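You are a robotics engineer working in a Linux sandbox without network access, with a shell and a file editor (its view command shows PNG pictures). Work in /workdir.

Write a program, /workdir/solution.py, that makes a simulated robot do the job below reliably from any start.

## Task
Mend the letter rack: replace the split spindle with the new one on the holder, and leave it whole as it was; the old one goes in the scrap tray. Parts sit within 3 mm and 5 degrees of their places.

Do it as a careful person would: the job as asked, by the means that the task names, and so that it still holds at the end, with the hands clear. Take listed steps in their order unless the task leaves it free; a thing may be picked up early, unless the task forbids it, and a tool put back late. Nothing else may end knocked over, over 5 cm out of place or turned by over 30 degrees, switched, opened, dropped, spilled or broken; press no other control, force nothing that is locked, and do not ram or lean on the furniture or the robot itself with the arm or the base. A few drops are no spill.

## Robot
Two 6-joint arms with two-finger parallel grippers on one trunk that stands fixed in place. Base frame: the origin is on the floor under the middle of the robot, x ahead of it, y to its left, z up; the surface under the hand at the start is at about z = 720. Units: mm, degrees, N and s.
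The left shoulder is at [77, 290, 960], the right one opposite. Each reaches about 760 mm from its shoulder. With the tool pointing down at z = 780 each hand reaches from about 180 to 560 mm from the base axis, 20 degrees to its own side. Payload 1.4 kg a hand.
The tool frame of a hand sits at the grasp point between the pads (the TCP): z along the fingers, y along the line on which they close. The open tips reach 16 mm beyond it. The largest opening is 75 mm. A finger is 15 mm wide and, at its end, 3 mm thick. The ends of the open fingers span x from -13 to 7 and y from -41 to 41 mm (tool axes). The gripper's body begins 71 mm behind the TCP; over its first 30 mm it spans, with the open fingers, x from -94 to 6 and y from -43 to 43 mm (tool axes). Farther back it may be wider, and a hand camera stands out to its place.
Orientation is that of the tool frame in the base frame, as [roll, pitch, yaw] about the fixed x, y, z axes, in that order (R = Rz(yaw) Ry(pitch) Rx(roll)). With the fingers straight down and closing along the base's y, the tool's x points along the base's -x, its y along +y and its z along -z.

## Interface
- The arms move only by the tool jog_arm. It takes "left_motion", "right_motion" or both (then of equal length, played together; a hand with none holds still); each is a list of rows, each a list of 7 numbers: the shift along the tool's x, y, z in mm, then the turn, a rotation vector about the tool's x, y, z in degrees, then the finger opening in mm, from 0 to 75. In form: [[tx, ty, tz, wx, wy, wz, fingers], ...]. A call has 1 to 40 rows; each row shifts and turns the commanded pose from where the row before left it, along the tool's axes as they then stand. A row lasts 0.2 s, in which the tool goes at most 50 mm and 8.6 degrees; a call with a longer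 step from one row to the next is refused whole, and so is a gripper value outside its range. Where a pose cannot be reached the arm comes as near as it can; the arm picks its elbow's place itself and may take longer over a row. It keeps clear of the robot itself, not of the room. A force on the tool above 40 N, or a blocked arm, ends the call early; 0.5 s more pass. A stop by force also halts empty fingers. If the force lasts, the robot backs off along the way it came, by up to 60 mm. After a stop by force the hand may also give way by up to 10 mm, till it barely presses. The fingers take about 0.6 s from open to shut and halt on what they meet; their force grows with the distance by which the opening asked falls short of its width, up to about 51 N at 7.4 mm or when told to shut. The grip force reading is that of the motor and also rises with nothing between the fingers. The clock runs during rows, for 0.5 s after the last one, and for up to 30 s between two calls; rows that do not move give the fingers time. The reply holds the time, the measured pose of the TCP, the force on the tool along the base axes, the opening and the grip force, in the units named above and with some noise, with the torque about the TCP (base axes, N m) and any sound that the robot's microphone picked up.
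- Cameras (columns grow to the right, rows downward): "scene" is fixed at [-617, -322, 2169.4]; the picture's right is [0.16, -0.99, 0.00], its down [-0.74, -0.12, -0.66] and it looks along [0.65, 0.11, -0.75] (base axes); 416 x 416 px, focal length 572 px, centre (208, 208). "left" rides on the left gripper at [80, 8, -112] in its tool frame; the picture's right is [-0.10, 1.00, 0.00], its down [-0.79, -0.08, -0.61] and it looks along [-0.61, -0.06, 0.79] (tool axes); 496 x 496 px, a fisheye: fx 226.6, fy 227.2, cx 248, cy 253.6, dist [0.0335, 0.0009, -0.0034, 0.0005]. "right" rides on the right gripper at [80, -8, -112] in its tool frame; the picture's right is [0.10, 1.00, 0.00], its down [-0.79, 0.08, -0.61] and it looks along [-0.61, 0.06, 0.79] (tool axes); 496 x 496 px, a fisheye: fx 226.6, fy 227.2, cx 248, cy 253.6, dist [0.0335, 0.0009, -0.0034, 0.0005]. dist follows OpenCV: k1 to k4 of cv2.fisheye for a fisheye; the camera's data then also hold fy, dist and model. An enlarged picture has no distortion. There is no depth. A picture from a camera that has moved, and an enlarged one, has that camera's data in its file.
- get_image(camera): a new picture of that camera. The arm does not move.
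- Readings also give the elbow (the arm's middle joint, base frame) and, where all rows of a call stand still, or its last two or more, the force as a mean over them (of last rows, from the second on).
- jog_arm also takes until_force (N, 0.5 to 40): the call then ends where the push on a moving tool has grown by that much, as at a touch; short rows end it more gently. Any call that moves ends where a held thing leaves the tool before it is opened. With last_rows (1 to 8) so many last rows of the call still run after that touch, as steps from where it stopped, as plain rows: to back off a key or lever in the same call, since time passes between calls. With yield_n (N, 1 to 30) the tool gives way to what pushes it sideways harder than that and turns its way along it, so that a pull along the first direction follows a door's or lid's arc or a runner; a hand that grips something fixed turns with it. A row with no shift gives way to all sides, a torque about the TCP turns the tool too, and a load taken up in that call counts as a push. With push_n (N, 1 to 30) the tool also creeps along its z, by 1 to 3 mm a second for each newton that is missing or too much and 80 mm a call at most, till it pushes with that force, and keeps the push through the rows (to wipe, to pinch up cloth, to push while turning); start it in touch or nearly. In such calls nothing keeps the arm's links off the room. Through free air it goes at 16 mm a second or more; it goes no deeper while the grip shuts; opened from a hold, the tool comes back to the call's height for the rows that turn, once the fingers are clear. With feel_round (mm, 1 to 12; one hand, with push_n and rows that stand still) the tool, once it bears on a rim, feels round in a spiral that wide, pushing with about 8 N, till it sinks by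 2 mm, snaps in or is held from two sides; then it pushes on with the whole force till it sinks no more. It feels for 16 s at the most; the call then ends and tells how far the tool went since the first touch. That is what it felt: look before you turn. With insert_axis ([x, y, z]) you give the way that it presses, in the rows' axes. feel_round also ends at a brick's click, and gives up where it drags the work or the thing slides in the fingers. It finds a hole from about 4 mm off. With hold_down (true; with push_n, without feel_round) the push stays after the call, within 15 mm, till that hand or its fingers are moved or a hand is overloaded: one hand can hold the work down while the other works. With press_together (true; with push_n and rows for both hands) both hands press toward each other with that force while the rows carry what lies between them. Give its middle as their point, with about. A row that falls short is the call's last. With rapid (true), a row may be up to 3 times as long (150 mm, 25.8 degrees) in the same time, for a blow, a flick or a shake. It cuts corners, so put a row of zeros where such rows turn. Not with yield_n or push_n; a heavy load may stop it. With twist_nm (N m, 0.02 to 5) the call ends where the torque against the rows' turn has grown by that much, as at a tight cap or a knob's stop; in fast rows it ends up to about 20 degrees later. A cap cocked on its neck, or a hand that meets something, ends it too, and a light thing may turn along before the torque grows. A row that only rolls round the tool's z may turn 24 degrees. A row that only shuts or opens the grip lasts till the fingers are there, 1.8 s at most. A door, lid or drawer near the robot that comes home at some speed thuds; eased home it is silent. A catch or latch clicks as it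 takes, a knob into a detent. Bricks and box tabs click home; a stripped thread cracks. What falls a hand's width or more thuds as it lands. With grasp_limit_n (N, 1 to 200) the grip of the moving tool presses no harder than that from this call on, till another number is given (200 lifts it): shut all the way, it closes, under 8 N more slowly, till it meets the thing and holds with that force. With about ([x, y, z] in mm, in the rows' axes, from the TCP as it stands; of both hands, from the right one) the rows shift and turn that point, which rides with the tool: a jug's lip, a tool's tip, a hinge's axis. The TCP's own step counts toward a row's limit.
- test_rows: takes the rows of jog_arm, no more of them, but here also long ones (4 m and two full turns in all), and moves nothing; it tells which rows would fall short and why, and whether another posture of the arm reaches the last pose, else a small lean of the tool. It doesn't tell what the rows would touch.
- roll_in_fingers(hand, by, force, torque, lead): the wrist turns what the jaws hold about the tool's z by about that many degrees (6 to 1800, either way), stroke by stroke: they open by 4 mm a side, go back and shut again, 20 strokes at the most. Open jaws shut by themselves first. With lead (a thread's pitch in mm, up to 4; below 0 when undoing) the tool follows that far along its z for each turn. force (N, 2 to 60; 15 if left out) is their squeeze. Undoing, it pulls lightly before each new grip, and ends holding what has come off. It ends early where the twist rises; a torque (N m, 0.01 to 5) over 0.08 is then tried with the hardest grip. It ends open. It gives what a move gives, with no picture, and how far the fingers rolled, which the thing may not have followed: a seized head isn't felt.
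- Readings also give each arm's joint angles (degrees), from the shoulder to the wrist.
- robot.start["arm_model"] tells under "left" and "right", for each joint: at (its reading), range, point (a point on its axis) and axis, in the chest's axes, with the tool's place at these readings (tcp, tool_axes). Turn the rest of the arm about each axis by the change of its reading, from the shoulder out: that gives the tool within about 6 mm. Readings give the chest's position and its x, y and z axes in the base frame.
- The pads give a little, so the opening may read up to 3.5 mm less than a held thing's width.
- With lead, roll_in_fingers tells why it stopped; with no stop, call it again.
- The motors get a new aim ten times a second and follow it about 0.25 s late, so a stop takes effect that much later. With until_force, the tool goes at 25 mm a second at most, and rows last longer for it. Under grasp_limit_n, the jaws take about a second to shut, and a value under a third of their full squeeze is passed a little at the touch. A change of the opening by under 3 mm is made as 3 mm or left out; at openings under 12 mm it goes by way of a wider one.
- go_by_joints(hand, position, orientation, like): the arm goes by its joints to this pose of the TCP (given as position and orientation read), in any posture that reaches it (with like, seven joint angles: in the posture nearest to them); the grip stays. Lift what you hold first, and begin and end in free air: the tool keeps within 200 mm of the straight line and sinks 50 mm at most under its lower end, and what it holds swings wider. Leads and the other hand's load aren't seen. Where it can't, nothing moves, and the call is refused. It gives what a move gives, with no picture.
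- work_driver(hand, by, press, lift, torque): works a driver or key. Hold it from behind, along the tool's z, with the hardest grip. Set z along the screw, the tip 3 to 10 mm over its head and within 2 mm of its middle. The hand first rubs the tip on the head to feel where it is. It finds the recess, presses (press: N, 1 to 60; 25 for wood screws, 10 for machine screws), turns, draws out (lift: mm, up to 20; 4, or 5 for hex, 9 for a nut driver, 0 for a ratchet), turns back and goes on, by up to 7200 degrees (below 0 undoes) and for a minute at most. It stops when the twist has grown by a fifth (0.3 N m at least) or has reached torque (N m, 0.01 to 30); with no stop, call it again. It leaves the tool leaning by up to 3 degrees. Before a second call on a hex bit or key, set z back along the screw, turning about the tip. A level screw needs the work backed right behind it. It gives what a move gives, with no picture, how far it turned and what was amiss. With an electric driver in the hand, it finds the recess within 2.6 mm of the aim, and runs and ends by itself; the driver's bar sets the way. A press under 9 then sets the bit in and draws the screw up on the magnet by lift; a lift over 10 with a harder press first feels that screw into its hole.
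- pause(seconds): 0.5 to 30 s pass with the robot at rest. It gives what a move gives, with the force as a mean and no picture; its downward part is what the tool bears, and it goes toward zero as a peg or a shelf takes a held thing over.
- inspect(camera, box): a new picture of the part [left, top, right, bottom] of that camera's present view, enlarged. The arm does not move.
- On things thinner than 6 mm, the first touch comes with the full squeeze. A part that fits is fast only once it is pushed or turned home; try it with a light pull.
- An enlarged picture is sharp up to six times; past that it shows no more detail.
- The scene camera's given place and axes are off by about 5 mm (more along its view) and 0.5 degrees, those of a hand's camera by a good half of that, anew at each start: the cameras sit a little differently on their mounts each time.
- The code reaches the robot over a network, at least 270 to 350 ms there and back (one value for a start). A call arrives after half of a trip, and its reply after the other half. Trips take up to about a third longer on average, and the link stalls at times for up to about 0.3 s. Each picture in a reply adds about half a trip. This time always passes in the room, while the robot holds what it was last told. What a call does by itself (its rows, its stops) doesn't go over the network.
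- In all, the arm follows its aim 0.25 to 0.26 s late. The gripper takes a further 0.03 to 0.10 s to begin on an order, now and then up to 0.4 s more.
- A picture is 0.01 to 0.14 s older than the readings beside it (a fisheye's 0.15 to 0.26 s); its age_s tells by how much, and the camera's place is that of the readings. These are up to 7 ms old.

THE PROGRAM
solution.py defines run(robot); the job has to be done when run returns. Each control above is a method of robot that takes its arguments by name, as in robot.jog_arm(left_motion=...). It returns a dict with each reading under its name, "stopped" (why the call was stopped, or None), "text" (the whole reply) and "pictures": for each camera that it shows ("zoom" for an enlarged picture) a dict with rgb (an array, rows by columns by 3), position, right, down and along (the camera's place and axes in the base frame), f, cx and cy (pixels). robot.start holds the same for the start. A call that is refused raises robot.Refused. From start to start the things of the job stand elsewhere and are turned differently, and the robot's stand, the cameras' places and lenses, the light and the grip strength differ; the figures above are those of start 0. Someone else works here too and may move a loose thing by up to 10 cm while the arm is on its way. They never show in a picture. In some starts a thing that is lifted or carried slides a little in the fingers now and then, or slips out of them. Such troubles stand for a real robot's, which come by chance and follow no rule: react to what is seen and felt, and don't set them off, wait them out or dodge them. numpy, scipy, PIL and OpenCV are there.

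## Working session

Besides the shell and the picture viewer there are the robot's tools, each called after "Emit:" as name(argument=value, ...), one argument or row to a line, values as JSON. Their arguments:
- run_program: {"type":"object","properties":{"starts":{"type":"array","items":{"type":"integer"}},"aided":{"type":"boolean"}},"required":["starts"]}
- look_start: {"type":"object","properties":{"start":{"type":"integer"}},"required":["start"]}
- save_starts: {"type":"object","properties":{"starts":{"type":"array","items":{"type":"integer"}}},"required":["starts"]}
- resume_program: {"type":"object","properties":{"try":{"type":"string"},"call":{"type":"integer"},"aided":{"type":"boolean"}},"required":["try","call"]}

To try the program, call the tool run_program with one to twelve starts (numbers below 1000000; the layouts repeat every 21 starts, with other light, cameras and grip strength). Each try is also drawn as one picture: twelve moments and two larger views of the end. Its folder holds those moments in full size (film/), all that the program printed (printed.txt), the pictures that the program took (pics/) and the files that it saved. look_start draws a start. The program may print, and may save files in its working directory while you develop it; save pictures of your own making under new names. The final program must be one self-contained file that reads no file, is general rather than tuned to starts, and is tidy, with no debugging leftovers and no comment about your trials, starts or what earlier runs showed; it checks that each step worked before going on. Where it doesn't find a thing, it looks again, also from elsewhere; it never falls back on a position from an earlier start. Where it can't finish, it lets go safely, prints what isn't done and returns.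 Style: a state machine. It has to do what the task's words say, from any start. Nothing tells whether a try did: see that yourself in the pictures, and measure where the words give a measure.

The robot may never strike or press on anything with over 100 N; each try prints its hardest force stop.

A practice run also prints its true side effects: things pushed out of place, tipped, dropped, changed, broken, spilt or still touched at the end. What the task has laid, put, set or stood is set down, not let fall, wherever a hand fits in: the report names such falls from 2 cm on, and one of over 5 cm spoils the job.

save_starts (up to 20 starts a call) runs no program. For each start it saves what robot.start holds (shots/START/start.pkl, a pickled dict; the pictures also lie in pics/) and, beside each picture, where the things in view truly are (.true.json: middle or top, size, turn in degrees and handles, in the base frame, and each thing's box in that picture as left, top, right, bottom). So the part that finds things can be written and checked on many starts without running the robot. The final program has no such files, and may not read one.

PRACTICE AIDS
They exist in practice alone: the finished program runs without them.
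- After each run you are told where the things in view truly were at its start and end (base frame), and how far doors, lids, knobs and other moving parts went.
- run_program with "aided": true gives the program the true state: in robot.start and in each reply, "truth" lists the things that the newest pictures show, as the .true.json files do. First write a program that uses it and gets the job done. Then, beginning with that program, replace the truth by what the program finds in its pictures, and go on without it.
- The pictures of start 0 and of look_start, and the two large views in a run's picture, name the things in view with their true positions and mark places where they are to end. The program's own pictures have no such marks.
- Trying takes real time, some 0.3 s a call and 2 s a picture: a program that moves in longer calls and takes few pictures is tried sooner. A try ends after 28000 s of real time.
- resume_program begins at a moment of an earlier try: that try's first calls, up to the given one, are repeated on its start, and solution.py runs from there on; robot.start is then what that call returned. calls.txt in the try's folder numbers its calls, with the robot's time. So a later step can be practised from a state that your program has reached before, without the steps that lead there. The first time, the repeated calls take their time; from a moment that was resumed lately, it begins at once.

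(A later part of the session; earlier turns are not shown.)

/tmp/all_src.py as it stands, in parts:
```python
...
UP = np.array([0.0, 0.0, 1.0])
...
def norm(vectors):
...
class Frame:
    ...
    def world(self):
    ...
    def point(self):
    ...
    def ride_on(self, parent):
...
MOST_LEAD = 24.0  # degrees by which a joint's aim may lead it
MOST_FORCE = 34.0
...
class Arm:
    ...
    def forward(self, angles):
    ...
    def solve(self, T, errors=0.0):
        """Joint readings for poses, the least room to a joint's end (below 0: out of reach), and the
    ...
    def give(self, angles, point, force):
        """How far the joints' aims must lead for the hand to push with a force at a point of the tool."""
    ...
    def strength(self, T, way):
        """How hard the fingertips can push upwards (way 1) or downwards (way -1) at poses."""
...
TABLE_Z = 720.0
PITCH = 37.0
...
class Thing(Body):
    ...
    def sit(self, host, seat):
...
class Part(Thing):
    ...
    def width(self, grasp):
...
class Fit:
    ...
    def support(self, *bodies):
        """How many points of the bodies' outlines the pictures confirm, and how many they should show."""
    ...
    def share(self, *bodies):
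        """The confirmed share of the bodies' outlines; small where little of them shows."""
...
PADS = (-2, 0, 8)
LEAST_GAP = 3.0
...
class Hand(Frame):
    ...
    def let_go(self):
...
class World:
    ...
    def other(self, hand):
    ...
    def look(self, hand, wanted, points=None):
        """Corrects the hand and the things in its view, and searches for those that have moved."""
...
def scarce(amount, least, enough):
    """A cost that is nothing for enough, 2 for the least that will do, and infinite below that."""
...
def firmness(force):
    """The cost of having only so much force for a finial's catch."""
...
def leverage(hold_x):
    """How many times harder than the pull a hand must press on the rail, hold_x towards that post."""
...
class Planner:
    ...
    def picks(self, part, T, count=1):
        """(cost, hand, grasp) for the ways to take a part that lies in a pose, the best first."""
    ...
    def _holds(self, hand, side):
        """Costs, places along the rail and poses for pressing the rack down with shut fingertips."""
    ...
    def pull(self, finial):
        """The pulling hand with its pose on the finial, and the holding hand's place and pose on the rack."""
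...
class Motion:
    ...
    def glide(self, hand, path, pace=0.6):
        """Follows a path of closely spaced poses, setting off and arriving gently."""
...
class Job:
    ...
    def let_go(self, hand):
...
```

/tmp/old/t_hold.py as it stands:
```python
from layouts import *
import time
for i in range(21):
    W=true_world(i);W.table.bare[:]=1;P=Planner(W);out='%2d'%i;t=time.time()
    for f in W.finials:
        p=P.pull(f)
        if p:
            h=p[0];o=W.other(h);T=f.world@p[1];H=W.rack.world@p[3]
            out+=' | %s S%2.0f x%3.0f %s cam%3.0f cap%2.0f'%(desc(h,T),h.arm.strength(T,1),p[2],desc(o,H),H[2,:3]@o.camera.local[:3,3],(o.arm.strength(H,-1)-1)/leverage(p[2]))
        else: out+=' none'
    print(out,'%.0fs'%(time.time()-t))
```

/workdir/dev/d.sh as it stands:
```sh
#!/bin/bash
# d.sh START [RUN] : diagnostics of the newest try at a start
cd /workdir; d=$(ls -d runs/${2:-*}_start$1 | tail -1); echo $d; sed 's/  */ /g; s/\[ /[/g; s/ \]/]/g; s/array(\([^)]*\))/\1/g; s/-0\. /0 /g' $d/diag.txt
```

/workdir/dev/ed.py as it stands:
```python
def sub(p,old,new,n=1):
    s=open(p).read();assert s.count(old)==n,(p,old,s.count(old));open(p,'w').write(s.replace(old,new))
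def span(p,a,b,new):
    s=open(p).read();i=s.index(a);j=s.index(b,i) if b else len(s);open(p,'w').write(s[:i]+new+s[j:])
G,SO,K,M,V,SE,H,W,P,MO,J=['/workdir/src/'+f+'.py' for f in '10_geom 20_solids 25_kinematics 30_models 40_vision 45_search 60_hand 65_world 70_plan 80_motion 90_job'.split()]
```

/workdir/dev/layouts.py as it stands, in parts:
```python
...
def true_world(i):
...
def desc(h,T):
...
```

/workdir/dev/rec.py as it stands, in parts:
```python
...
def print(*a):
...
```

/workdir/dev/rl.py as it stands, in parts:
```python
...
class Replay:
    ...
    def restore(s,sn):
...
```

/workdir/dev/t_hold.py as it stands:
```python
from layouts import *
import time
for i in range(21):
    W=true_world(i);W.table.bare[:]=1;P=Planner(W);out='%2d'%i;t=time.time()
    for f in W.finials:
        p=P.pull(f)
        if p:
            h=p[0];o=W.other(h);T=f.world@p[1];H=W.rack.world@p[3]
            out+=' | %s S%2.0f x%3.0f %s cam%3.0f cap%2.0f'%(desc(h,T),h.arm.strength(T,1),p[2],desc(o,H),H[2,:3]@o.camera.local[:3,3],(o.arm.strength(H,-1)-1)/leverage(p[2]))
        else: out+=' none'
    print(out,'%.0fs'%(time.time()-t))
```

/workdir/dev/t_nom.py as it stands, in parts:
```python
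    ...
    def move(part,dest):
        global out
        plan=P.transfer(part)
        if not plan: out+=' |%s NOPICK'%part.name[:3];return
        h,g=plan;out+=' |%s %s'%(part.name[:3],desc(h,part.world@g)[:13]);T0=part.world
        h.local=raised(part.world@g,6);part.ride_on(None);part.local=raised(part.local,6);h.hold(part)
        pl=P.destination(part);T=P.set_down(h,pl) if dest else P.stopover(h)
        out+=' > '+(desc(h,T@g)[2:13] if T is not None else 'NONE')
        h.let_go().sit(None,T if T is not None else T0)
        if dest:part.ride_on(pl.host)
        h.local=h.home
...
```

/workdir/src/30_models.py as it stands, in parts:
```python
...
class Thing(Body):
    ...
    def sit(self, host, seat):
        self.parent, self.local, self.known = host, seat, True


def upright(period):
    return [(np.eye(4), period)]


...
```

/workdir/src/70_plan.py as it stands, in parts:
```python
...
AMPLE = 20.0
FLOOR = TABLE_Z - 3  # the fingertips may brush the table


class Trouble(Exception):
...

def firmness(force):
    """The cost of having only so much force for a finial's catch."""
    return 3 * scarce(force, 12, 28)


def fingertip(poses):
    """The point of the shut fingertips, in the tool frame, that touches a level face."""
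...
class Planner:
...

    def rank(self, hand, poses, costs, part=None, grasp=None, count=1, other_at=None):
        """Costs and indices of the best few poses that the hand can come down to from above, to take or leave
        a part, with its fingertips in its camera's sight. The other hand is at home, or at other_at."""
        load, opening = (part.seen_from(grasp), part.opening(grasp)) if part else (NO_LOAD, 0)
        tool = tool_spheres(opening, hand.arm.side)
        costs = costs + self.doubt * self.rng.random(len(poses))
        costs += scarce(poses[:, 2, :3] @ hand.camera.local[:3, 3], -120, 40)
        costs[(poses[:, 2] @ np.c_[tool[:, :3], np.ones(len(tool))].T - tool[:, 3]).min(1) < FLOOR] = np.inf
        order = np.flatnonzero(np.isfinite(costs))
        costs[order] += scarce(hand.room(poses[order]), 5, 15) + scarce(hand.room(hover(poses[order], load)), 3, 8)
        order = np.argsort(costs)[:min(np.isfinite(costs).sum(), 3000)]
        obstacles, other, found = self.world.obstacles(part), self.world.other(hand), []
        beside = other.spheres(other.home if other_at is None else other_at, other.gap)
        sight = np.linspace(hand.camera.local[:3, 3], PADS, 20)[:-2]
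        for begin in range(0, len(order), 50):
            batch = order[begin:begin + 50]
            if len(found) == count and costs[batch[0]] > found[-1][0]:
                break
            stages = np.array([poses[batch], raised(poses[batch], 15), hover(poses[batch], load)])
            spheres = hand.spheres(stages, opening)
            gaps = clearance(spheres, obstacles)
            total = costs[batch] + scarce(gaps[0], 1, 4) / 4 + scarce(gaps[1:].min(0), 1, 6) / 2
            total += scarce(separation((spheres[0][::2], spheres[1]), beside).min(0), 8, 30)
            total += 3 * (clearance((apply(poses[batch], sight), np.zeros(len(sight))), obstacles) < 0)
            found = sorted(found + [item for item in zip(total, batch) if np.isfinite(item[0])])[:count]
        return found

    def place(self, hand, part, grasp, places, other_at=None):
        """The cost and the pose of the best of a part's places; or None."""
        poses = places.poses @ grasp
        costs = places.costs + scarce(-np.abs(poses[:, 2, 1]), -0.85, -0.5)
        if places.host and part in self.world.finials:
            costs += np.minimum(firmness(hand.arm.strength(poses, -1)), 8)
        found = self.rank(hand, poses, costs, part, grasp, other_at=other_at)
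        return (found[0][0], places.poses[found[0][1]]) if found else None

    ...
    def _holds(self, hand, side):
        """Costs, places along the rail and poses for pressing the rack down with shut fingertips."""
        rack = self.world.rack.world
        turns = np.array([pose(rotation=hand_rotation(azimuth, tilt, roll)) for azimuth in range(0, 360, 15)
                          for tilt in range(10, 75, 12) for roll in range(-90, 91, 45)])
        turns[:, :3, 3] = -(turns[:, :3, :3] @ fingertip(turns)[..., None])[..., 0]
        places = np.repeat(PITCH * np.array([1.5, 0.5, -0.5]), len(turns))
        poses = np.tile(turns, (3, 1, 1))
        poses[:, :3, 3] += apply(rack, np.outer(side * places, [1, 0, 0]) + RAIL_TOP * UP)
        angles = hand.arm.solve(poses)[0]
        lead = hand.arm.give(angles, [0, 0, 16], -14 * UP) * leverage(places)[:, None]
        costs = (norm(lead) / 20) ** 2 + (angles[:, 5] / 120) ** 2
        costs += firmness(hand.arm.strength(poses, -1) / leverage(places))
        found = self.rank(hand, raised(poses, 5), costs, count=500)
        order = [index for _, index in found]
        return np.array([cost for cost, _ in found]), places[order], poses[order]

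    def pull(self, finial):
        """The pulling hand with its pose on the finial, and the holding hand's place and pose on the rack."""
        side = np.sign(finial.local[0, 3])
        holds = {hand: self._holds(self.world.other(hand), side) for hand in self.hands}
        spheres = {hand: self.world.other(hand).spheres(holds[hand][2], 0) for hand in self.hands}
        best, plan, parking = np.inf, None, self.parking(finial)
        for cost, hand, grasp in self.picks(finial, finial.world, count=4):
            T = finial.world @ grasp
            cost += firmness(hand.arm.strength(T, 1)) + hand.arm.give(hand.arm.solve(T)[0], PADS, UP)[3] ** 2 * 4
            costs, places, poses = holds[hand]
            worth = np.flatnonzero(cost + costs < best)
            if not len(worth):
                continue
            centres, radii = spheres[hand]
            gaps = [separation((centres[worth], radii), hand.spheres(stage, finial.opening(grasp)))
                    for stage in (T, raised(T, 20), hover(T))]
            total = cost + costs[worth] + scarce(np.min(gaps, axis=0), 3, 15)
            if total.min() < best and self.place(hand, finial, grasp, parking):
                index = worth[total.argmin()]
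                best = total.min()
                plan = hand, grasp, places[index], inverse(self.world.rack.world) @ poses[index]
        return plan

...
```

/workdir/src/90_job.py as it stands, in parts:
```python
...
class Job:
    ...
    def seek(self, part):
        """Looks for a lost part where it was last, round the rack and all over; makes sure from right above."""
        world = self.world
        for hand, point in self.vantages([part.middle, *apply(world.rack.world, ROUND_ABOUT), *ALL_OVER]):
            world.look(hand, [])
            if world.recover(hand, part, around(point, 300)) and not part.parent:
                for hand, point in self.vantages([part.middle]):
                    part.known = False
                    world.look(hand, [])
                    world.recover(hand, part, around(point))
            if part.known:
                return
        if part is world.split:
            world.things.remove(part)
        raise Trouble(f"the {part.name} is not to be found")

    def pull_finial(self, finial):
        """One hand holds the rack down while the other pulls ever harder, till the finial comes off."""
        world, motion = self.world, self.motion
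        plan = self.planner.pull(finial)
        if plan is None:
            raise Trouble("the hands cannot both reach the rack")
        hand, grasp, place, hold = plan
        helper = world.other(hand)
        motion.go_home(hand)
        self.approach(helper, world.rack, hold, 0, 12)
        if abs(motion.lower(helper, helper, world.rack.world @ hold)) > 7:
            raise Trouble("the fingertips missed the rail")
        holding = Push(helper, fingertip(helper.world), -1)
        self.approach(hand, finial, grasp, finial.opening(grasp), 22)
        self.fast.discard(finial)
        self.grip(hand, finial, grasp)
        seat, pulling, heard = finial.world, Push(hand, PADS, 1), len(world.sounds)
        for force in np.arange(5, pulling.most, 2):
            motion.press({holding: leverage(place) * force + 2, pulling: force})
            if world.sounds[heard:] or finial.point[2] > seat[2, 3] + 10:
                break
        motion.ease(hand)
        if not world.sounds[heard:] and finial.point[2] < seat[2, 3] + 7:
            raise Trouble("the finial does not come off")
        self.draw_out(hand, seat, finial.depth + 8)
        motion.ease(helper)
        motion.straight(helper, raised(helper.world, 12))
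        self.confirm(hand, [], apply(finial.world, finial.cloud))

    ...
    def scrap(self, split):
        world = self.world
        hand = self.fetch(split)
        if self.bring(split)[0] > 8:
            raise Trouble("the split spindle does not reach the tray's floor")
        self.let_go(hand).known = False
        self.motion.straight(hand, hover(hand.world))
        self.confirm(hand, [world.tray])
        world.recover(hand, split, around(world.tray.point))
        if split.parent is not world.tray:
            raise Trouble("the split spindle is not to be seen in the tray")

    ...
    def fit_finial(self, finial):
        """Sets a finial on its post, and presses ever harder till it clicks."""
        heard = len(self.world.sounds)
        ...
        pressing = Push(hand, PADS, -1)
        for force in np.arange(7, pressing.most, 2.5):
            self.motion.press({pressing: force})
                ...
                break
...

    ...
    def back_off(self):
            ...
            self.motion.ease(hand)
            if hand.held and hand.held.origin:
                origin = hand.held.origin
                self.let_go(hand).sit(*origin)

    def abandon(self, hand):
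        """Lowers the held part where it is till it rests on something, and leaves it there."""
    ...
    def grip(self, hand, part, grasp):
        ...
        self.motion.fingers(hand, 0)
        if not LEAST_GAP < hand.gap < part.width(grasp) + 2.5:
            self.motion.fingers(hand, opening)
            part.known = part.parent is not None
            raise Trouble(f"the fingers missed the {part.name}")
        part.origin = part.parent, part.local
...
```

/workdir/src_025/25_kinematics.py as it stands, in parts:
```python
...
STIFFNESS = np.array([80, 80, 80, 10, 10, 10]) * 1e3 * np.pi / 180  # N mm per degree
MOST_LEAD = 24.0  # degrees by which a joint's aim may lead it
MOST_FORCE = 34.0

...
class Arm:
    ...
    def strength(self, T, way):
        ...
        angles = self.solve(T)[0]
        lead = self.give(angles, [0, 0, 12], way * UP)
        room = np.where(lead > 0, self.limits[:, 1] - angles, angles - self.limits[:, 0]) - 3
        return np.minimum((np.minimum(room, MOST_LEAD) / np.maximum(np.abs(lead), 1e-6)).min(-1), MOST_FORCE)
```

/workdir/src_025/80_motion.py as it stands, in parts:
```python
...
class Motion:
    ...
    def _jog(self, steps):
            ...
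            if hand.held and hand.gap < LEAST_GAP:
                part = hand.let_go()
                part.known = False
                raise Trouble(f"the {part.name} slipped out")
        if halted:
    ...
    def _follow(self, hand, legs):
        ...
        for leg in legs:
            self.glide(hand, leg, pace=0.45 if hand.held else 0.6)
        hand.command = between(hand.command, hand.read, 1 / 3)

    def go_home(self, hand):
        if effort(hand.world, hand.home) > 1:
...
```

```bash
cd /workdir/dev; python3 - <<'E'
from ed import *
sub(K,'''MOST_LEAD = 24.0  # degrees by which a joint's aim may lead it
''','''MOST_LEAD, MOST_SWING = 20.0, 225.0  # degrees by which a joint's aim may lead it, and mm for the tool's aim
''')
sub(K,'''        lead = self.give(angles, [0, 0, 12], way * UP)
        room = np.where(lead > 0, self.limits[:, 1] - angles, angles - self.limits[:, 0]) - 3
        return np.minimum((np.minimum(room, MOST_LEAD) / np.maximum(np.abs(lead), 1e-6)).min(-1), MOST_FORCE)
''','''        lead = self.give(angles, [0, 0, 16], way * UP)
        room = np.where(lead > 0, self.limits[:, 1] - angles, angles - self.limits[:, 0]) - 3
        swing = norm((self.forward(angles + lead) - self.forward(angles))[..., :3, 3])
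        most = (np.minimum(room, MOST_LEAD) / np.maximum(np.abs(lead), 1e-6)).min(-1)
        return np.minimum(np.minimum(most, MOST_SWING / swing), MOST_FORCE)
''')
sub(P,'''        places = np.repeat(PITCH * np.array([1.5, 0.5, -0.5]), len(turns))
        poses = np.tile(turns, (3, 1, 1))
''','''        places = np.repeat(HOLDS, len(turns))
        poses = np.tile(turns, (len(HOLDS), 1, 1))
''')
sub(P,'''FLOOR = TABLE_Z - 3  # the fingertips may brush the table
''','''FLOOR = TABLE_Z - 3  # the fingertips may brush the table
HOLDS = (55.5, 47, 27, 18.5, -10)  # places on the rail, between its holes, at which to press it down
''')
sub(P,'count=500','count=1200')
E
python3 t_hold.py
```

```text
 0 | l t26 az-109 q6  73 room 44 S30 x 27 r t22 az  90 q6  44 room 38 cam100 cap24 | r t24 az 108 q6  98 room 20 S31 x 27 l t22 az-105 q6  29 room 35 cam100 cap24 13s
 1 | r t26 az  41 q6 -44 room 12 S33 x 27 l t70 az -15 q6 -30 room 15 cam-10 cap14 | r t16 az  74 q6 -23 room 28 S34 x 56 l t70 az -90 q6  63 room 13 cam 31 cap23 3s
 2 | l t24 az  28 q6 -90 room 28 S31 x 27 r t34 az 120 q6   0 room 25 cam 88 cap24 | r t 0 az   0 q6  58 room 24 S34 x 47 l t70 az   0 q6 -10 room 30 cam -9 cap28 8s
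 3 | l t12 az-108 q6  94 room 24 S34 x 27 r t22 az  90 q6  32 room 16 cam100 cap24 | r t12 az 102 q6  96 room 22 S34 x 47 l t34 az -90 q6  35 room 14 cam 87 cap27 5s
 4 | l t12 az-123 q6  97 room 21 S34 x 27 r t34 az 105 q6   1 room 29 cam 88 cap24 | r t12 az -33 q6  49 room 28 S34 x 47 l t70 az   0 q6 -53 room 18 cam 46 cap25 5s
 5 | r t24 az 104 q6  92 room 16 S31 x 27 l t34 az -90 q6  33 room 17 cam 88 cap23 | l t26 az-113 q6  73 room 31 S30 x 27 r t46 az  90 q6 -11 room 34 cam 33 cap24 9s
 6 | l t 0 az   0 q6  95 room 17 S34 x 47 r t70 az  90 q6  11 room 18 cam-20 cap24 | r t16 az  69 q6  97 room 16 S34 x 47 l t34 az -75 q6  41 room 17 cam 88 cap28 3s
 7 | l t12 az-106 q6  90 room 17 S34 x 47 r t34 az  75 q6  50 room 15 cam 88 cap26 | r t12 az 104 q6  97 room 16 S34 x 47 l t34 az -75 q6  46 room 20 cam 89 cap28 3s
 8 | l t24 az-104 q6  92 room 26 S31 x 47 r t34 az  90 q6  39 room 27 cam 88 cap28 | r t12 az 121 q6  89 room 29 S34 x 27 l t46 az -90 q6  -5 room 40 cam 32 cap24 8s
 9 | l t24 az-112 q6  90 room 28 S31 x 27 r t22 az 105 q6  20 room 21 cam100 cap24 | r t12 az 113 q6  87 room 28 S34 x 47 l t34 az -75 q6  53 room 31 cam 88 cap28 7s
10 | l t24 az -98 q6 100 room 18 S31 x 47 r t22 az  75 q6  54 room 25 cam100 cap28 | r t12 az 112 q6  91 room 27 S34 x 47 l t34 az -75 q6  51 room 33 cam 88 cap28 6s
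11 | l t24 az-120 q6 102 room 13 S31 x 27 r t34 az 105 q6  -6 room 25 cam 87 cap24 | r t 0 az   0 q6 -99 room 16 S34 x 27 l t70 az   0 q6 -13 room 17 cam-10 cap20 5s
12 | l t24 az-101 q6  97 room 21 S31 x 47 r t34 az  90 q6  40 room 31 cam 87 cap28 | r t24 az 109 q6  97 room 21 S31 x 27 l t22 az-105 q6  23 room 29 cam101 cap24 9s
13 | l t12 az-100 q6 101 room 17 S34 x 47 r t34 az  90 q6  37 room 24 cam 88 cap27 | r t12 az 110 q6  92 room 26 S34 x 47 l t34 az -75 q6  51 room 31 cam 89 cap28 5s
14 | l t12 az-103 q6 105 room 13 S34 x 27 r t22 az  90 q6  26 room 17 cam100 cap24 | r t12 az 107 q6  85 room 20 S34 x 47 l t34 az -75 q6  54 room 12 cam 89 cap24 4s
15 | r t24 az  89 q6 105 room 13 S32 x 27 l t34 az -75 q6  48 room 13 cam 88 cap22 | l t12 az-121 q6  90 room 20 S34 x 27 r t46 az  75 q6   2 room 34 cam 33 cap24 5s
16 | r t10 az -14 q6 -38 room 17 S34 x 47 l t70 az   0 q6 -58 room 32 cam 45 cap27 | r t 0 az   0 q6  83 room 29 S34 x 47 l t58 az -90 q6  10 room 15 cam  6 cap22 4s
17 | l t10 az -46 q6  50 room 15 S34 x 47 r t70 az  15 q6 -72 room 14 cam 45 cap17 | r t26 az  96 q6  97 room 14 S32 x 27 l t22 az -90 q6  15 room 17 cam100 cap24 4s
18 | l t16 az -88 q6  49 room 23 S34 x 47 r t70 az  15 q6 -68 room  9 cam 45 cap19 | l t 0 az   0 q6 -53 room 17 S34 x 47 r t70 az   0 q6 -56 room 21 cam 45 cap25 3s
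19 | l t 0 az   0 q6  85 room 30 S34 x 27 r t70 az  90 q6   7 room 28 cam-20 cap23 | l t24 az-101 q6  98 room 14 S31 x 27 r t58 az  -0 q6 -10 room 35 cam 16 cap22 10s
20 | l t10 az -53 q6  40 room 27 S34 x 47 r t70 az  15 q6 -69 room 15 cam 46 cap19 | l t12 az -68 q6 -39 room 23 S34 x 47 r t70 az   0 q6 -57 room 25 cam 46 cap26 4s
```

```bash
cd /workdir/dev; cat > t_hold2.py <<'E'
import layouts,lib
from layouts import *
import time
lib.firmness=lambda force: 30*scarce(force,12,26)
for i in (1,17,18,20,11):
    W=true_world(i);W.table.bare[:]=1;P=Planner(W);out='%2d'%i;t=time.time()
    for f in W.finials:
        p=P.pull(f)
        if p:
            h=p[0];o=W.other(h);T=f.world@p[1];H=W.rack.world@p[3]
            out+=' | %s S%2.0f x%3.0f %s cam%3.0f cap%2.0f'%(desc(h,T),h.arm.strength(T,1),p[2],desc(o,H),H[2,:3]@o.camera.local[:3,3],(o.arm.strength(H,-1)-1)/leverage(p[2]))
        else: out+=' none'
    print(out,'%.0fs'%(time.time()-t))
    if i==1:
        f=W.finials[0];print([(round(c,1),desc(h,f.world@g)) for c,h,g in P.picks(f,f.world) if h.name=='left'][:5])
        c,pl,ps=P._holds(W.hands[0],np.sign(f.local[0,3]))
        for k in range(min(12,len(c))):print(round(c[k],1),pl[k],desc(W.hands[0],ps[k]),W.hands[0].arm.strength(ps[k],-1).round(),(ps[k][2,:3]@W.hands[0].camera.local[:3,3]).round())
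E
python3 t_hold2.py
```

```text
 1 | l t60 az -56 q6 -11 room  8 S18 x 27 r t34 az  60 q6  39 room 22 cam 87 cap24 | r t16 az  74 q6 -23 room 28 S34 x 56 l t70 az -90 q6  63 room 13 cam 31 cap23 4s
[(np.float64(1.9), 'l t60 az -41 q6  -1 room 11'), (np.float64(2.2), 'l t61 az -38 q6   6 room 12'), (np.float64(2.2), 'l t61 az -44 q6  -9 room 12'), (np.float64(2.6), 'l t72 az -56 q6  -7 room 18'), (np.float64(2.9), 'l t72 az -60 q6 -12 room 17')]
21.9 55.5 l t70 az   0 q6  22 room  7 20.0 -37.0
23.6 47.0 l t70 az -75 q6  26 room  6 21.0 -21.0
24.1 55.5 l t70 az -90 q6 -75 room 10 20.0 -10.0
25.3 55.5 l t70 az -75 q6 -18 room 12 19.0 -37.0
25.3 55.5 l t70 az -15 q6 -31 room 13 19.0 -10.0
25.6 47.0 l t70 az   0 q6  23 room  8 21.0 -37.0
28.8 55.5 l t58 az -15 q6  17 room  6 19.0 -9.0
29.1 47.0 l t70 az -90 q6 -75 room 12 20.0 -10.0
29.3 55.5 l t58 az -60 q6 -13 room  9 19.0 -9.0
30.1 47.0 l t70 az -15 q6 -31 room 13 19.0 -10.0
30.4 55.5 l t58 az -30 q6 -36 room 12 18.0 15.0
30.8 47.0 l t58 az -60 q6  74 room 12 19.0 52.0
17 | l t10 az -46 q6  50 room 15 S34 x 56 r t70 az  15 q6 -72 room 12 cam 45 cap18 | l t10 az  14 q6 -42 room 21 S34 x 47 r t70 az  -0 q6 -59 room 26 cam 45 cap26 4s
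18 | l t16 az  -3 q6  39 room 34 S34 x 56 r t70 az  15 q6 -68 room  5 cam 45 cap20 | l t 0 az   0 q6 -53 room 17 S34 x 47 r t70 az   0 q6 -56 room 21 cam 45 cap25 3s
20 | l t10 az -53 q6  40 room 27 S34 x 56 r t70 az  15 q6 -69 room 12 cam 46 cap20 | l t12 az -68 q6 -39 room 23 S34 x 47 r t70 az   0 q6 -57 room 25 cam 46 cap26 4s
11 | l t24 az-120 q6 102 room 13 S31 x 27 r t34 az 105 q6  -6 room 25 cam 87 cap24 | r t12 az -15 q6  31 room 16 S34 x 56 l t70 az   0 q6 -59 room  8 cam 45 cap23 6s
```

```bash
cd /workdir/dev; python3 - <<'E'
from ed import *
sub(P,'''def firmness(force):
    """The cost of having only so much force for a finial's catch."""
    return 3 * scarce(force, 12, 28)


''','')
sub(P,'''    def rank(self, hand''','''    def firmness(self, force):
        """The cost of having only so much force for a finial's catch. It grows with each failure."""
        return (3 + 18 * self.doubt) * scarce(force, 10, 28)

    def rank(self, hand''')
sub(P,'np.minimum(firmness(hand.arm.strength(poses, -1)), 8)','self.firmness(np.maximum(hand.arm.strength(poses, -1), 10))')
sub(P,'costs += firmness(','costs += self.firmness(')
sub(P,'''            cost += firmness(hand.arm.strength(T, 1)) + hand.arm.give(hand.arm.solve(T)[0], PADS, UP)[3] ** 2 * 4
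''','''            cost += self.firmness(hand.arm.strength(T, 1)) + 4 * hand.arm.give(hand.arm.solve(T)[0], PADS, UP)[3] ** 2
''')
sub(J,'np.arange(5, pulling.most, 2):','np.arange(5, min(pulling.most + 2, holding.most / leverage(place) + 4), 2):')
sub(J,'np.arange(7, pressing.most, 2.5):','np.arange(7, pressing.most + 2.5, 2.5):')
# (b) keep what has come out
sub(J,'''            if hand.held and hand.held.origin:
                origin = hand.held.origin
                self.let_go(hand).sit(*origin)
''','''            if hand.held and hand.held.origin:
                (host, seat), hand.held.origin = hand.held.origin, None
                if hand.held.point[2] < seat[2, 3] + (host.point[2] if host else 0) + 10:
                    self.let_go(hand).sit(host, seat)
''')
# (c) width
sub(J,'if not LEAST_GAP < hand.gap < part.width(grasp) + 2.5:','if not max(LEAST_GAP, part.width(grasp) - 11) < hand.gap < part.width(grasp) + 2.5:')
sub(J,'''            part.known = part.parent is not None
''','''            part.lose()
''')
sub(J,'''                part.ride_on(None)
                part.known = False
''','''                part.lose()
''')
sub(J,'''        self.let_go(hand).known = False
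''','''        self.let_go(hand).lose()
''')
sub(J,'''                    part.known = False
''','''                    part.lose()
''')
sub(MO,'''                part = hand.let_go()
                part.known = False
''','''                part = hand.let_go()
                part.lose()
''')
sub(M,'''        self.parent, self.local, self.known = host, seat, True
''','''        self.parent, self.local, self.known = host, seat, True

    def lose(self):
        self.ride_on(None)
        self.known = False
''')
# (d) resync
sub(MO,'''            self.glide(hand, leg, pace=0.45 if hand.held else 0.6)
''','''            self.glide(hand, leg, pace=0.45 if hand.held else 0.6)
            if norm((hand.command - hand.read)[:3, 3]) > 12:
                hand.command = hand.read
''')
E
cat > t_conf.py <<'E'
"share of the wanted seated part in each look"
from rl import *
res=[]
for d in sorted(glob.glob('/workdir/runs/%s_start*'%sys.argv[1])):
    run,start=d.split('/')[-1].split('_start');R=Replay(int(start),run)
    for sn in R.snaps:
        if sn['kind']!='look':continue
        try:h,wanted,pts=R.restore(sn)
        except Exception as e:continue
        parts=[t for t in wanted if isinstance(t,Part) and isinstance(t.parent,Thing)]
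        if not parts:continue
        f=R.W.look(h,wanted,pts)
        for t in parts:res.append((round(f.share(t),2),*map(int,f.support(t)),t.name,start,sn['n'],pts is not None))
res.sort()
for r in res[:30]:print(*r)
print(len(res))
E
(python3 t_conf.py 025 > /tmp/c25.txt 2>&1 &  python3 t_conf.py 026 > /tmp/c26.txt 2>&1; wait); paste /tmp/c25.txt /tmp/c26.txt
```

```text
0.36 15 38 split spindle 33 226 False	0.0 0 44 finial 43 282 False
0.41 17 37 split spindle 25 232 False	0.0 0 46 finial 43 123 False
0.48 21 40 split spindle 6 255 False	0.01 2 243 finial 43 85 True
0.5 18 32 finial 25 119 False	0.02 1 45 finial 43 202 False
0.51 22 39 finial 22 36 False	0.04 2 46 finial 43 163 False
0.52 128 243 split spindle 25 234 True	0.04 2 46 finial 43 244 False
0.56 25 41 split spindle 32 259 False	0.05 2 38 finial 43 83 False
0.57 23 36 split spindle 31 219 False	0.12 3 20 finial 40 112 False
0.57 26 42 split spindle 8 206 False	0.19 6 27 finial 35 34 False
0.63 22 31 new spindle 33 281 False	0.31 92 293 finial 43 125 True
0.66 94 139 finial 33 527 True	0.33 102 301 finial 43 204 True
0.66 145 216 new spindle 25 332 True	0.34 102 298 finial 43 246 True
0.67 61 87 rail 34 163 False	0.34 103 296 finial 43 165 True
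0.68 17 21 finial 31 106 False	0.38 37 94 rail 45 219 False
0.68 23 30 finial 28 107 False	0.44 136 306 finial 43 284 True
0.68 50 69 split spindle 13 184 False	0.45 14 27 split spindle 39 246 False
0.68 52 73 split spindle 6 285 False	0.48 23 44 finial 43 33 False
0.7 19 23 finial 6 36 False	0.48 23 44 split spindle 45 288 False
0.71 187 259 split spindle 8 208 True	0.49 70 140 finial 35 36 True
0.73 24 29 finial 28 34 False	0.53 19 32 finial 40 199 False
0.73 24 29 finial 34 111 False	0.57 17 26 finial 41 35 False
0.73 149 200 rail 22 443 True	0.62 21 30 finial 39 110 False
0.74 28 34 finial 33 109 False	0.65 24 33 finial 40 153 False
0.74 178 237 finial 22 38 True	0.66 21 28 finial 45 116 False
0.74 192 257 split spindle 33 229 True	0.67 18 23 new spindle 36 335 False
0.75 188 247 split spindle 6 257 True	0.68 21 27 finial 37 90 False
0.76 19 21 new spindle 22 265 False	0.7 26 33 finial 41 112 False
0.76 25 29 new spindle 28 253 False	0.7 37 49 split spindle 8 212 False
0.76 26 30 finial 13 103 False	0.71 37 48 split spindle 37 205 False
0.77 24 27 finial 33 34 False	0.72 23 28 finial 38 35 False
144	174
```

```bash
cd /workdir; bash dev/d.sh 8 026 | grep -E "^[A-Z]|travel|locate|trouble|recover" | sed -n '14,24p' | cut -c1-160; bash dev/d.sh 8 026 | sed -n '/#43[0-9]/,$p' | cut -c1-200 | head -12; echo; bash dev/d.sh 44 026 | sed -n '/#33[4-9]/,$p' | grep -v "settle\|lift None" | cut -c1-200 | head -40;  bash dev/d.sh 41 026 | sed -n '/#33[2-9]/,$p' | cut -c1-200 | head -16
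```

```text
 #18 travel r t34 az75 q6 55 room30 [411. 60. 872.] off [-0.6 -3.4 1.8]
 #35 travel l t24 az-104 q6 92 room26 [420. 85. 873.] off [0.8 2.1 2.1]
PARK finial
 #61 travel l t24 az-105 q6 102 room16 [225. 101. 879.] off [1.5 -0.7 1.4]
 #62 locate l holder None
PULL_FINIAL finial
 #86 travel r t30 az0 q6 -5 room22 [300. -320. 1060.] off [1.7 2.2 -0.1]
 #88 travel l t22 az-90 q6 35 room29 [376. 5. 874.] off [-1.3 0.4 3.1]
 #105 travel r t12 az121 q6 89 room29 [348. -45. 875.] off [1.2 -1.4 0.8]
PARK finial
 #126 travel r t12 az119 q6 68 room20 [449. -174. 877.] off [-0.3 1.4 0.1]
 #434 look lz d[-0.6 -0.9 0.] e[-0.4 0. 0.1 -1.1 -1.4 -1.] rac0.8 tra0.7 new0.9 fin0.8 spl0.2 spi0.8 spi0.9
FIT_RAIL rail
 transfer rail ('l t0 az15 q6 -84 room25', 'grasp', [1.4, 0. , 18.5], 0)
 #436 travel l t0 az15 q6 -84 room34 [228. 426. 875.] off [-0.2 0.3 -1.]
 #438 look l d[0.7 0.6 0.6] e[-0.5 -0.1 -0.1 -1.2 -1.5 -0.9] tra0.6 rai0.9
 #442 locate l rail ('0.57', 67, [155.1, 368. , 719.9], 125, 0)
 #442 look lz d[0 0. -0.2] e[-0.5 0 0 -1.2 -1.5 -0.9] rai0.7(94)
 trouble: the rail has moved
FIT_RAIL rail
 transfer rail None
 trouble: no hand can take the rail
FIT_RAIL rail

 #334 ['heard: thud']
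 trouble: the rail slipped out
SEEK rail
 #338 travel r t0 az0 q6 89 room17 [411. -58. 909.] off [-2.4 1.7 -4.5]
 #339 look r d[-0.3 3.8 4.] e[-1.8 0. 0. -0.6 -2.4 1.6] rac0.9 hol0.9 tra0.8 new0.4 spl0.5 spi0.7 spi0.6
 #341 locate r rail ('0.80', 140, [296.2, 125.9, 730.6], 159, 90)
 #341 recover rail ([298.2, 131.8, 729.9], 'in rack', [-178.2, 47. , 9.9], 'lean 90', '', None) 4s
 #342 travel r t30 az0 q6 -5 room22 [300. -320. 1060.] off [-0.3 1.4 2.1]
 #343 travel l t0 az0 q6 29 room24 [338. 123. 908.] off [-1.1 1.3 0.8]
 #345 look l d[1. 3.4 2.3] e[-0.4 -0.5 0 -1.4 -0.3 2.1] rac0.8 hol0.8 tra0.7 new0.8 fin0.5 fin0.7 spi0.5 spi0.6
 #347 locate l rail ('0.97', 133, [296.4, 125.8, 728.8], 159, 90)
 #347 recover rail ([298.4, 131.4, 729.9], 'in rack', [-177.5, 47.7, 9.9], 'lean 90', '', None) 4s
FIT_RAIL rail
 transfer rail ('r t0 az-142 q6 -90 room18', 'grasp', [21.4, 17. , 6.], 90)
 #348 travel l t30 az0 q6 -5 room22 [300. 320. 1060.] off [0.4 -0.4 -0.7]
 #349 travel r t0 az-142 q6 -90 room10 [278. 139. 875.] off [1.3 -0.8 3.9]
 #351 look r d[0.3 -4.5 -1.8] e[-1.9 0.1 0.4 -0.1 -2.1 1.6] rac0.6 tra0.8 new0.7 rai1.0 fin0.6 spi0.6
 #354 look rz d[2.4 1.8 3.] e[-2.1 -0.2 0.3 -0.4 -2.2 1.7] rac0.6 rai1.0 fin0.7 spi0.4
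 #364 look rz d[0.2 -1. -2.8] e[-2.1 0.1 0.3 -0.5 -1.9 1.7] rac0.7 rai0.9 fin0.7 held 215/236 grip [-0.1 -0.5 -0.1] [0. 0.3 -0.1]
 #366 travel r t50 az90 q6 -106 room12 [304. 286. 878.] off [-2.4 -1. -6.4]
 #367 look r d[-2.6 0.1 -0.8] e[-1.9 0.1 0.4 -0.4 -2. 1.8] rai0.7 fin0.8 held 70/93 grip [-0.1 -0.5 -0.1] [0. 0.2 -0.1]
 #370 look rz d[0 0 -0.] e[-1.9 0.1 0.4 -0.4 -2. 1.8] rai0.9 held 223/237 grip [0.2 -0.5 -0.4] [0. -0.3 -0.1]
 #390 lower 0.4 gap 11.2 35:0.1/0.2/2 33:1.0/0.2/2 29:0.9/0.3/0 25:1.0/0.3/-1 23:0.7/0.3/-0 21:0.4/0.3/-0 20:0.8/0.3/1 17:0.9/0.3/1 15:0.5/0.3/1 10:1.1/0.5/-2 8:0.7/0.3/-1 6:0.9/0.2/0 5:1.2/0.3/2 2:0.
 #395 look rz d[2.4 -3.8 -3.] e[-2.2 0. 0.9 -0.2 -1.8 1.8] rai0.9(7)
 trouble: the rail cannot be brought to its place as it is held
FIT_RAIL rail
 transfer rail ('l t10 az0 q6 -2 room39', 'grasp', [1.5, 0 , 19.4], 10)
 #399 travel r t30 az0 q6 -5 room22 [300. -320. 1060.] off [2.6 0.2 -0.6]
 #400 travel l t10 az0 q6 -2 room46 [325. 309. 875.] off [-0.8 1.1 0.5]
 #402 look l d[1. -1.4 1.] e[-0.3 -0.6 -0.2 -1.3 -0.6 2.2] rac0.7 hol0.7 tra0.8 new0.5 rai0.5 fin0.8 fin0.6 spl0.4 spi0.6 spi0.5
 #406 locate l rail ('0.89', 171, [322.6, 299.2, 729.9], -179, 90)
 #406 look lz d[0.6 -0.1 0.1] e[-0.3 -0.5 -0.5 -1.1 -0.7 2.3] rac0.7 hol0.7 tra0.5 rai0.9(14) fin0.4 spi0.4 spi0.6
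 trouble: the rail has moved
FIT_RAIL rail
 transfer rail None
 trouble: no hand can take the rail
FIT_RAIL rail
 transfer rail None
 trouble: no hand can take the rail
FIT_RAIL rail
 #332 ['heard: thud']
 trouble: the new spindle slipped out
SEEK new spindle
 #335 travel r t30 az0 q6 -5 room22 [300. -320. 1060.] off [2.8 0.9 0.2]
 #336 travel l t0 az0 q6 -90 room18 [449. 127. 908.] off [0.7 1.6 1.3]
 #338 look l d[-0.6 1.1 4.2] e[0.2 0.4 -0.6 1.3 1.3 -1.] rac0.9 hol0.9 tra0.8 rai0.8 fin0.5 fin0.6 spl0.8 spi0.2 spi0.3
 #340 locate l new spindle ('0.90', 157, [606. , -35.9, 728.4], 90, 90)
 #340 recover new spindle ([606.1, 5.6, 727.5], 'in rack', [133.5, 150.3, 7.5], 'lean 90', '', None) 0s
 #341 travel l t30 az-30 q6 -1 room13 [520. 45. 963.] off [-1.3 -1.3 -1.3]
 #342 look l d[-0.5 -0.3 -0.1] e[0.3 0.4 -0.6 1.4 1.3 -1.1] rac0.9 hol0.8 spi0.8
 #344 locate l new spindle ('0.94', 201, [606.1, -36.2, 728.6], 91, 90)
 #344 recover new spindle ([606. , 5.4, 727.5], 'in rack', [133.9, 150. , 7.5], 'lean 90', '', None) 0s
FIT_SPINDLE new spindle
 transfer new spindle None
 trouble: no hand can take the new spindle
FIT_SPINDLE new spindle
```

```bash
cd /workdir; bash dev/d.sh 45 026 | sed -n '/^FIT_RAIL/,/^FIT_FINIAL/p' | grep -E "look|lower|^[A-Z]|transfer|travel" | cut -c1-175 | awk 'NR<=24 || NR>56' | head -60; cd dev;  S=420 python3 pv.py 45 026 455 456 470 500 720 721
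```

```text
FIT_RAIL rail
 transfer rail ('r t20 az122 q6 -59 room35', 'grasp', [4.5, 0 , 19.7], 20)
 #423 travel r t20 az122 q6 -59 room30 [251. 75. 874.] off [0.5 -0.8 -2.1]
 #425 look r d[1.9 -0.5 -0.8] e[-1.3 2. -1.8 4.4 0.6 0.5] rac0.2 tra0.8 rai0.8 fin0.5 spl0.7
 #428 look rz d[1.3 0.7 0.5] e[-1.3 2.1 -2. 4.4 0.7 0.4] tra0.8 rai1.0 fin0.4 spl0.4
 #442 look rz d[0. -1. 0.3] e[-1.4 2. -2.1 4.7 0.8 0.4] tra0.7 rai0.9 fin0.8 spl0.4 held 302/340 grip [-1.4 -0.1 1.2] [0. 0.8 -0.2]
 #444 travel r t21 az100 q6 -64 room18 [447. -21. 875.] off [-0.5 3.4 0.]
 #445 look r d[-2.2 3.5 1.1] e[-1. 1.9 -2.1 4.7 0.5 0.5] rac0.7 tra0.7 rai0.8 fin0.5 held 99/115 grip [-1.5 -0.2 1.4] [0.1 1.2 -0.3]
 #448 look rz d[0.5 -0.3 -0.2] e[-1. 1.9 -2.1 4.6 0.5 0.6] rac0.7 tra0.8 rai0.9 fin0.7 held 219/247 grip [-1.4 -0.1 1.2] [0. 1. -0.3]
 #463 lower 20.8 gap 19.1 35:0.4/0.3/1 33:0.9/0.4/2 30:0.6/0.3/2 28:0.4/0.4/2 27:1.3/0.6/4 22:0.9/0.4/1 22:1.0/0.4/3 21:1.1/0.5/5 -0:0.4/0.0/8
 #470 lower 19.7 gap 19.1 20:0.7/0.2/3 20:0.5/0.2/6 20:0.5/0.2/8 20:0.6/0.2/11 -0:0.3/0.1/13
 #478 look rz d[1.2 -0.4 -0.] e[-1.2 2. -2.1 4.4 0.4 0.7] rac0.7 tra0.9 rai0.9 fin0.6 held 206/238 grip [-1.7 -0.1 1.5] [0.1 2. -0.2]
 #485 lower 20.6 gap 19.1 26:0.4/0.3/0 22:0.9/0.4/-1 22:0.2/0.2/1 21:0.5/0.2/3 -0:0.1/0.0/5
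 #492 lower 19.7 gap 19.1 20:1.0/0.5/3 20:1.1/0.3/6 20:1.1/0.5/8 20:1.2/0.5/10 -0:0.0/0.3/13
 #500 look rz d[-0.3 0.4 -0.3] e[-1.2 2. -2.1 4.4 0.2 0.7] rac0.7 tra0.9 rai0.9 fin0.6 held 209/236 grip [-2. -0.1 1.7] [0.1 2.9 -0.2]
 #505 lower 20.2 gap 19.1 21:0.5/0.5/-4 21:0.6/0.2/-2 21:0.4/0.2/0 -1:0.6/0.1/2
 #511 lower 19.6 gap 19.1 20:0.8/0.2/3 20:0.9/0.4/6 20:0.8/0.4/8 20:0.8/0.4/10
 #517 look rz d[0.2 0.4 -0.5] e[-1.1 2.1 -2.1 4.3 0.3 0.6] rac0.7 tra0.6 rai0.9 fin0.6 held 201/232 grip [-2.1 -0.1 1.8] [0.1 3.5 -0.2]
 #524 lower 18.8 gap 19.1 23:1.4/0.3/2 20:0.4/0.1/2 19:0.7/0.2/4 19:0.9/0.5/6 -0:0.3/0.0/8
 #530 lower 18.8 gap 19.1 20:2.0/0.5/4 19:1.9/0.8/6 19:1.9/0.8/8 -0:0.6/0.0/10
 #538 look rz d[0.6 -1.4 0.1] e[-1.3 2. -2.1 4.3 0.3 0.7] rac0.7 tra0.6 rai0.8 fin0.6 held 202/234 grip [-2.4 -0.1 1.9] [0.1 4.4 -0.2]
 #546 lower 19.5 gap 19.1 24:0.7/0.4/-4 22:0.7/0.4/-3 20:0.5/0.3/-2 20:0.4/0.5/0 20:0.6/0.5/2 0:1.3/0.2/5
 #553 lower 18.7 gap 19.1 20:1.1/0.5/3 19:0.9/0.5/6 19:1.0/0.5/8 19:0.7/0.5/10 -0:0.5/0.1/12
 #561 look rz d[-0.4 0.7 0.4] e[-1.2 2. -2.1 4.3 0.3 0.7] rac0.7 tra0.5 rai0.9 fin0.6 held 201/231 grip [-2.5 -0.1 1.9] [0.2 4.8 -0.2]
 #788 look rz d[-0.3 0.2 -0.3] e[-1. 1.7 -1.7 4.7 0.9 0.2] tra0.8 rai0.9 fin0.5 spl0.4
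FIT_RAIL rail
 transfer rail ('r t10 az120 q6 -55 room32', 'grasp', [1.5, 0 , 19.4], 10)
 #790 travel r t10 az120 q6 -55 room26 [253. 72. 875.] off [0.4 -0.6 4.3]
 #791 look r d[0.6 -0.1 0.] e[-1.2 1.7 -1.7 4.6 0.8 0.4] rac0.1 tra0.8 rai0.8 fin0.5 spl0.5
 #794 look rz d[1.3 0.8 -2.] e[-1.2 2. -1.8 4.2 1. 0.2] tra0.8 rai1.0 fin0.5 spl0.4
 #810 look rz d[0.3 0.4 -1.] e[-1.3 2.3 -2.2 4.4 0.7 0.2] tra0.8 rai0.8 fin0.4 spl0.3 held 288/369 grip [0.6 0. 0.7] [0.1 1.3 0.]
 #812 travel r t11 az101 q6 -63 room13 [448. -18. 875.] off [-0.8 0.4 2.4]
 #813 look r d[-1.5 2.2 2.3] e[-1.2 2.1 -2.2 4.5 0.2 0.3] rac0.7 tra0.7 rai0.8 fin0.4 held 93/116 grip [0.6 -0.1 0.8] [0.1 1.6 -0.]
 #816 look rz d[-0.1 -0.4 -0.3] e[-1.2 2.1 -2.2 4.6 0.2 0.3] rac0.8 tra0.8 rai0.8 fin0.6 held 209/258 grip [0.6 0. 0.8] [0.1 1.4 -0.]
 #827 lower 20.4 gap 19.1 37:1.4/0.6/4 33:1.2/0.2/2 32:1.1/0.0/4 29:1.4/0.2/3 24:2.0/0.4/0 22:2.0/0.5/1 20:1.3/0.4/2 21:1.3/0.3/5 -0:1.9/0.2/7
 #833 lower 19.3 gap 19.1 20:0.2/0.3/3 20:0.4/0.3/6 19:0.5/0.1/8 -0:0.2/0.0/10
 #840 look rz d[0.8 -0.8 0.8] e[-1.3 2. -2.2 4.6 0.4 0.3] rac0.8 rai0.8 fin0.5 held 209/257 grip [0.7 0. 0.7] [0.1 2.3 -0.1]
 #845 lower 20.7 gap 19.1 22:0.5/0.2/-3 22:0.8/0.3/-1 21:0.9/0.2/1 0:0.4/0.0/3
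 #851 lower 20.0 gap 19.1 20:1.1/0.3/3 20:1.0/0.3/6 20:0.8/0.3/8 20:0.7/0.2/10
 #859 look rz d[-0.4 -1.2 -0.8] e[-1.4 2.1 -2.2 4.7 0.4 0.4] rac0.5 rai0.8 fin0.5 held 210/259 grip [0.7 0. 0.6] [0.1 3.3 -0.1]
 #867 lower 20.3 gap 19.1 26:0.4/0.5/-2 25:1.4/0.5/0 21:0.4/0.5/-1 21:0.4/0.5/1 21:1.2/0.8/3 -0:1.1/0.1/5
 #874 lower 17.6 gap 19.1 20:0.6/0.6/3 19:0.5/0.3/5 18:0.9/0.4/6 18:0.7/0.4/9 -0:0.2/0.0/11
 #881 look rz d[-0.4 -0.1 0.6] e[-1.4 2. -2.1 4.8 0.2 0.3] rac0.5 tra0.8 rai0.8 fin0.6 held 212/252 grip [0.8 0. 0.6] [0.1 4.3 -0.1]
 #892 lower 20.3 gap 19.1 23:1.0/0.2/0 22:0.2/0.2/2 21:0.0/0.2/4 -1:0.3/0.3/5
 #907 lower -1.6 gap 19.1 19:0.7/0.2/3 15:1.3/0.2/1 14:0.2/0.3/2 13:1.0/0.4/4 11:0.6/0.4/4 10:0.6/0.4/6 6:0.2/0.4/4 3:0.3/0.4/4 1:0.2/0.4/4 -1:0.3/0.3/5 -1:0.2/0.3/7 -2:0.2/0.
 #912 look rz d[0.8 1. 0.4] e[-1.3 2. -2.2 4.7 0.2 0.2] rac0.8 tra0.9 new0.5 rai0.9 fin0.7 spl0.7 spi0.4 spi0.7
FIT_FINIAL finial
6
```

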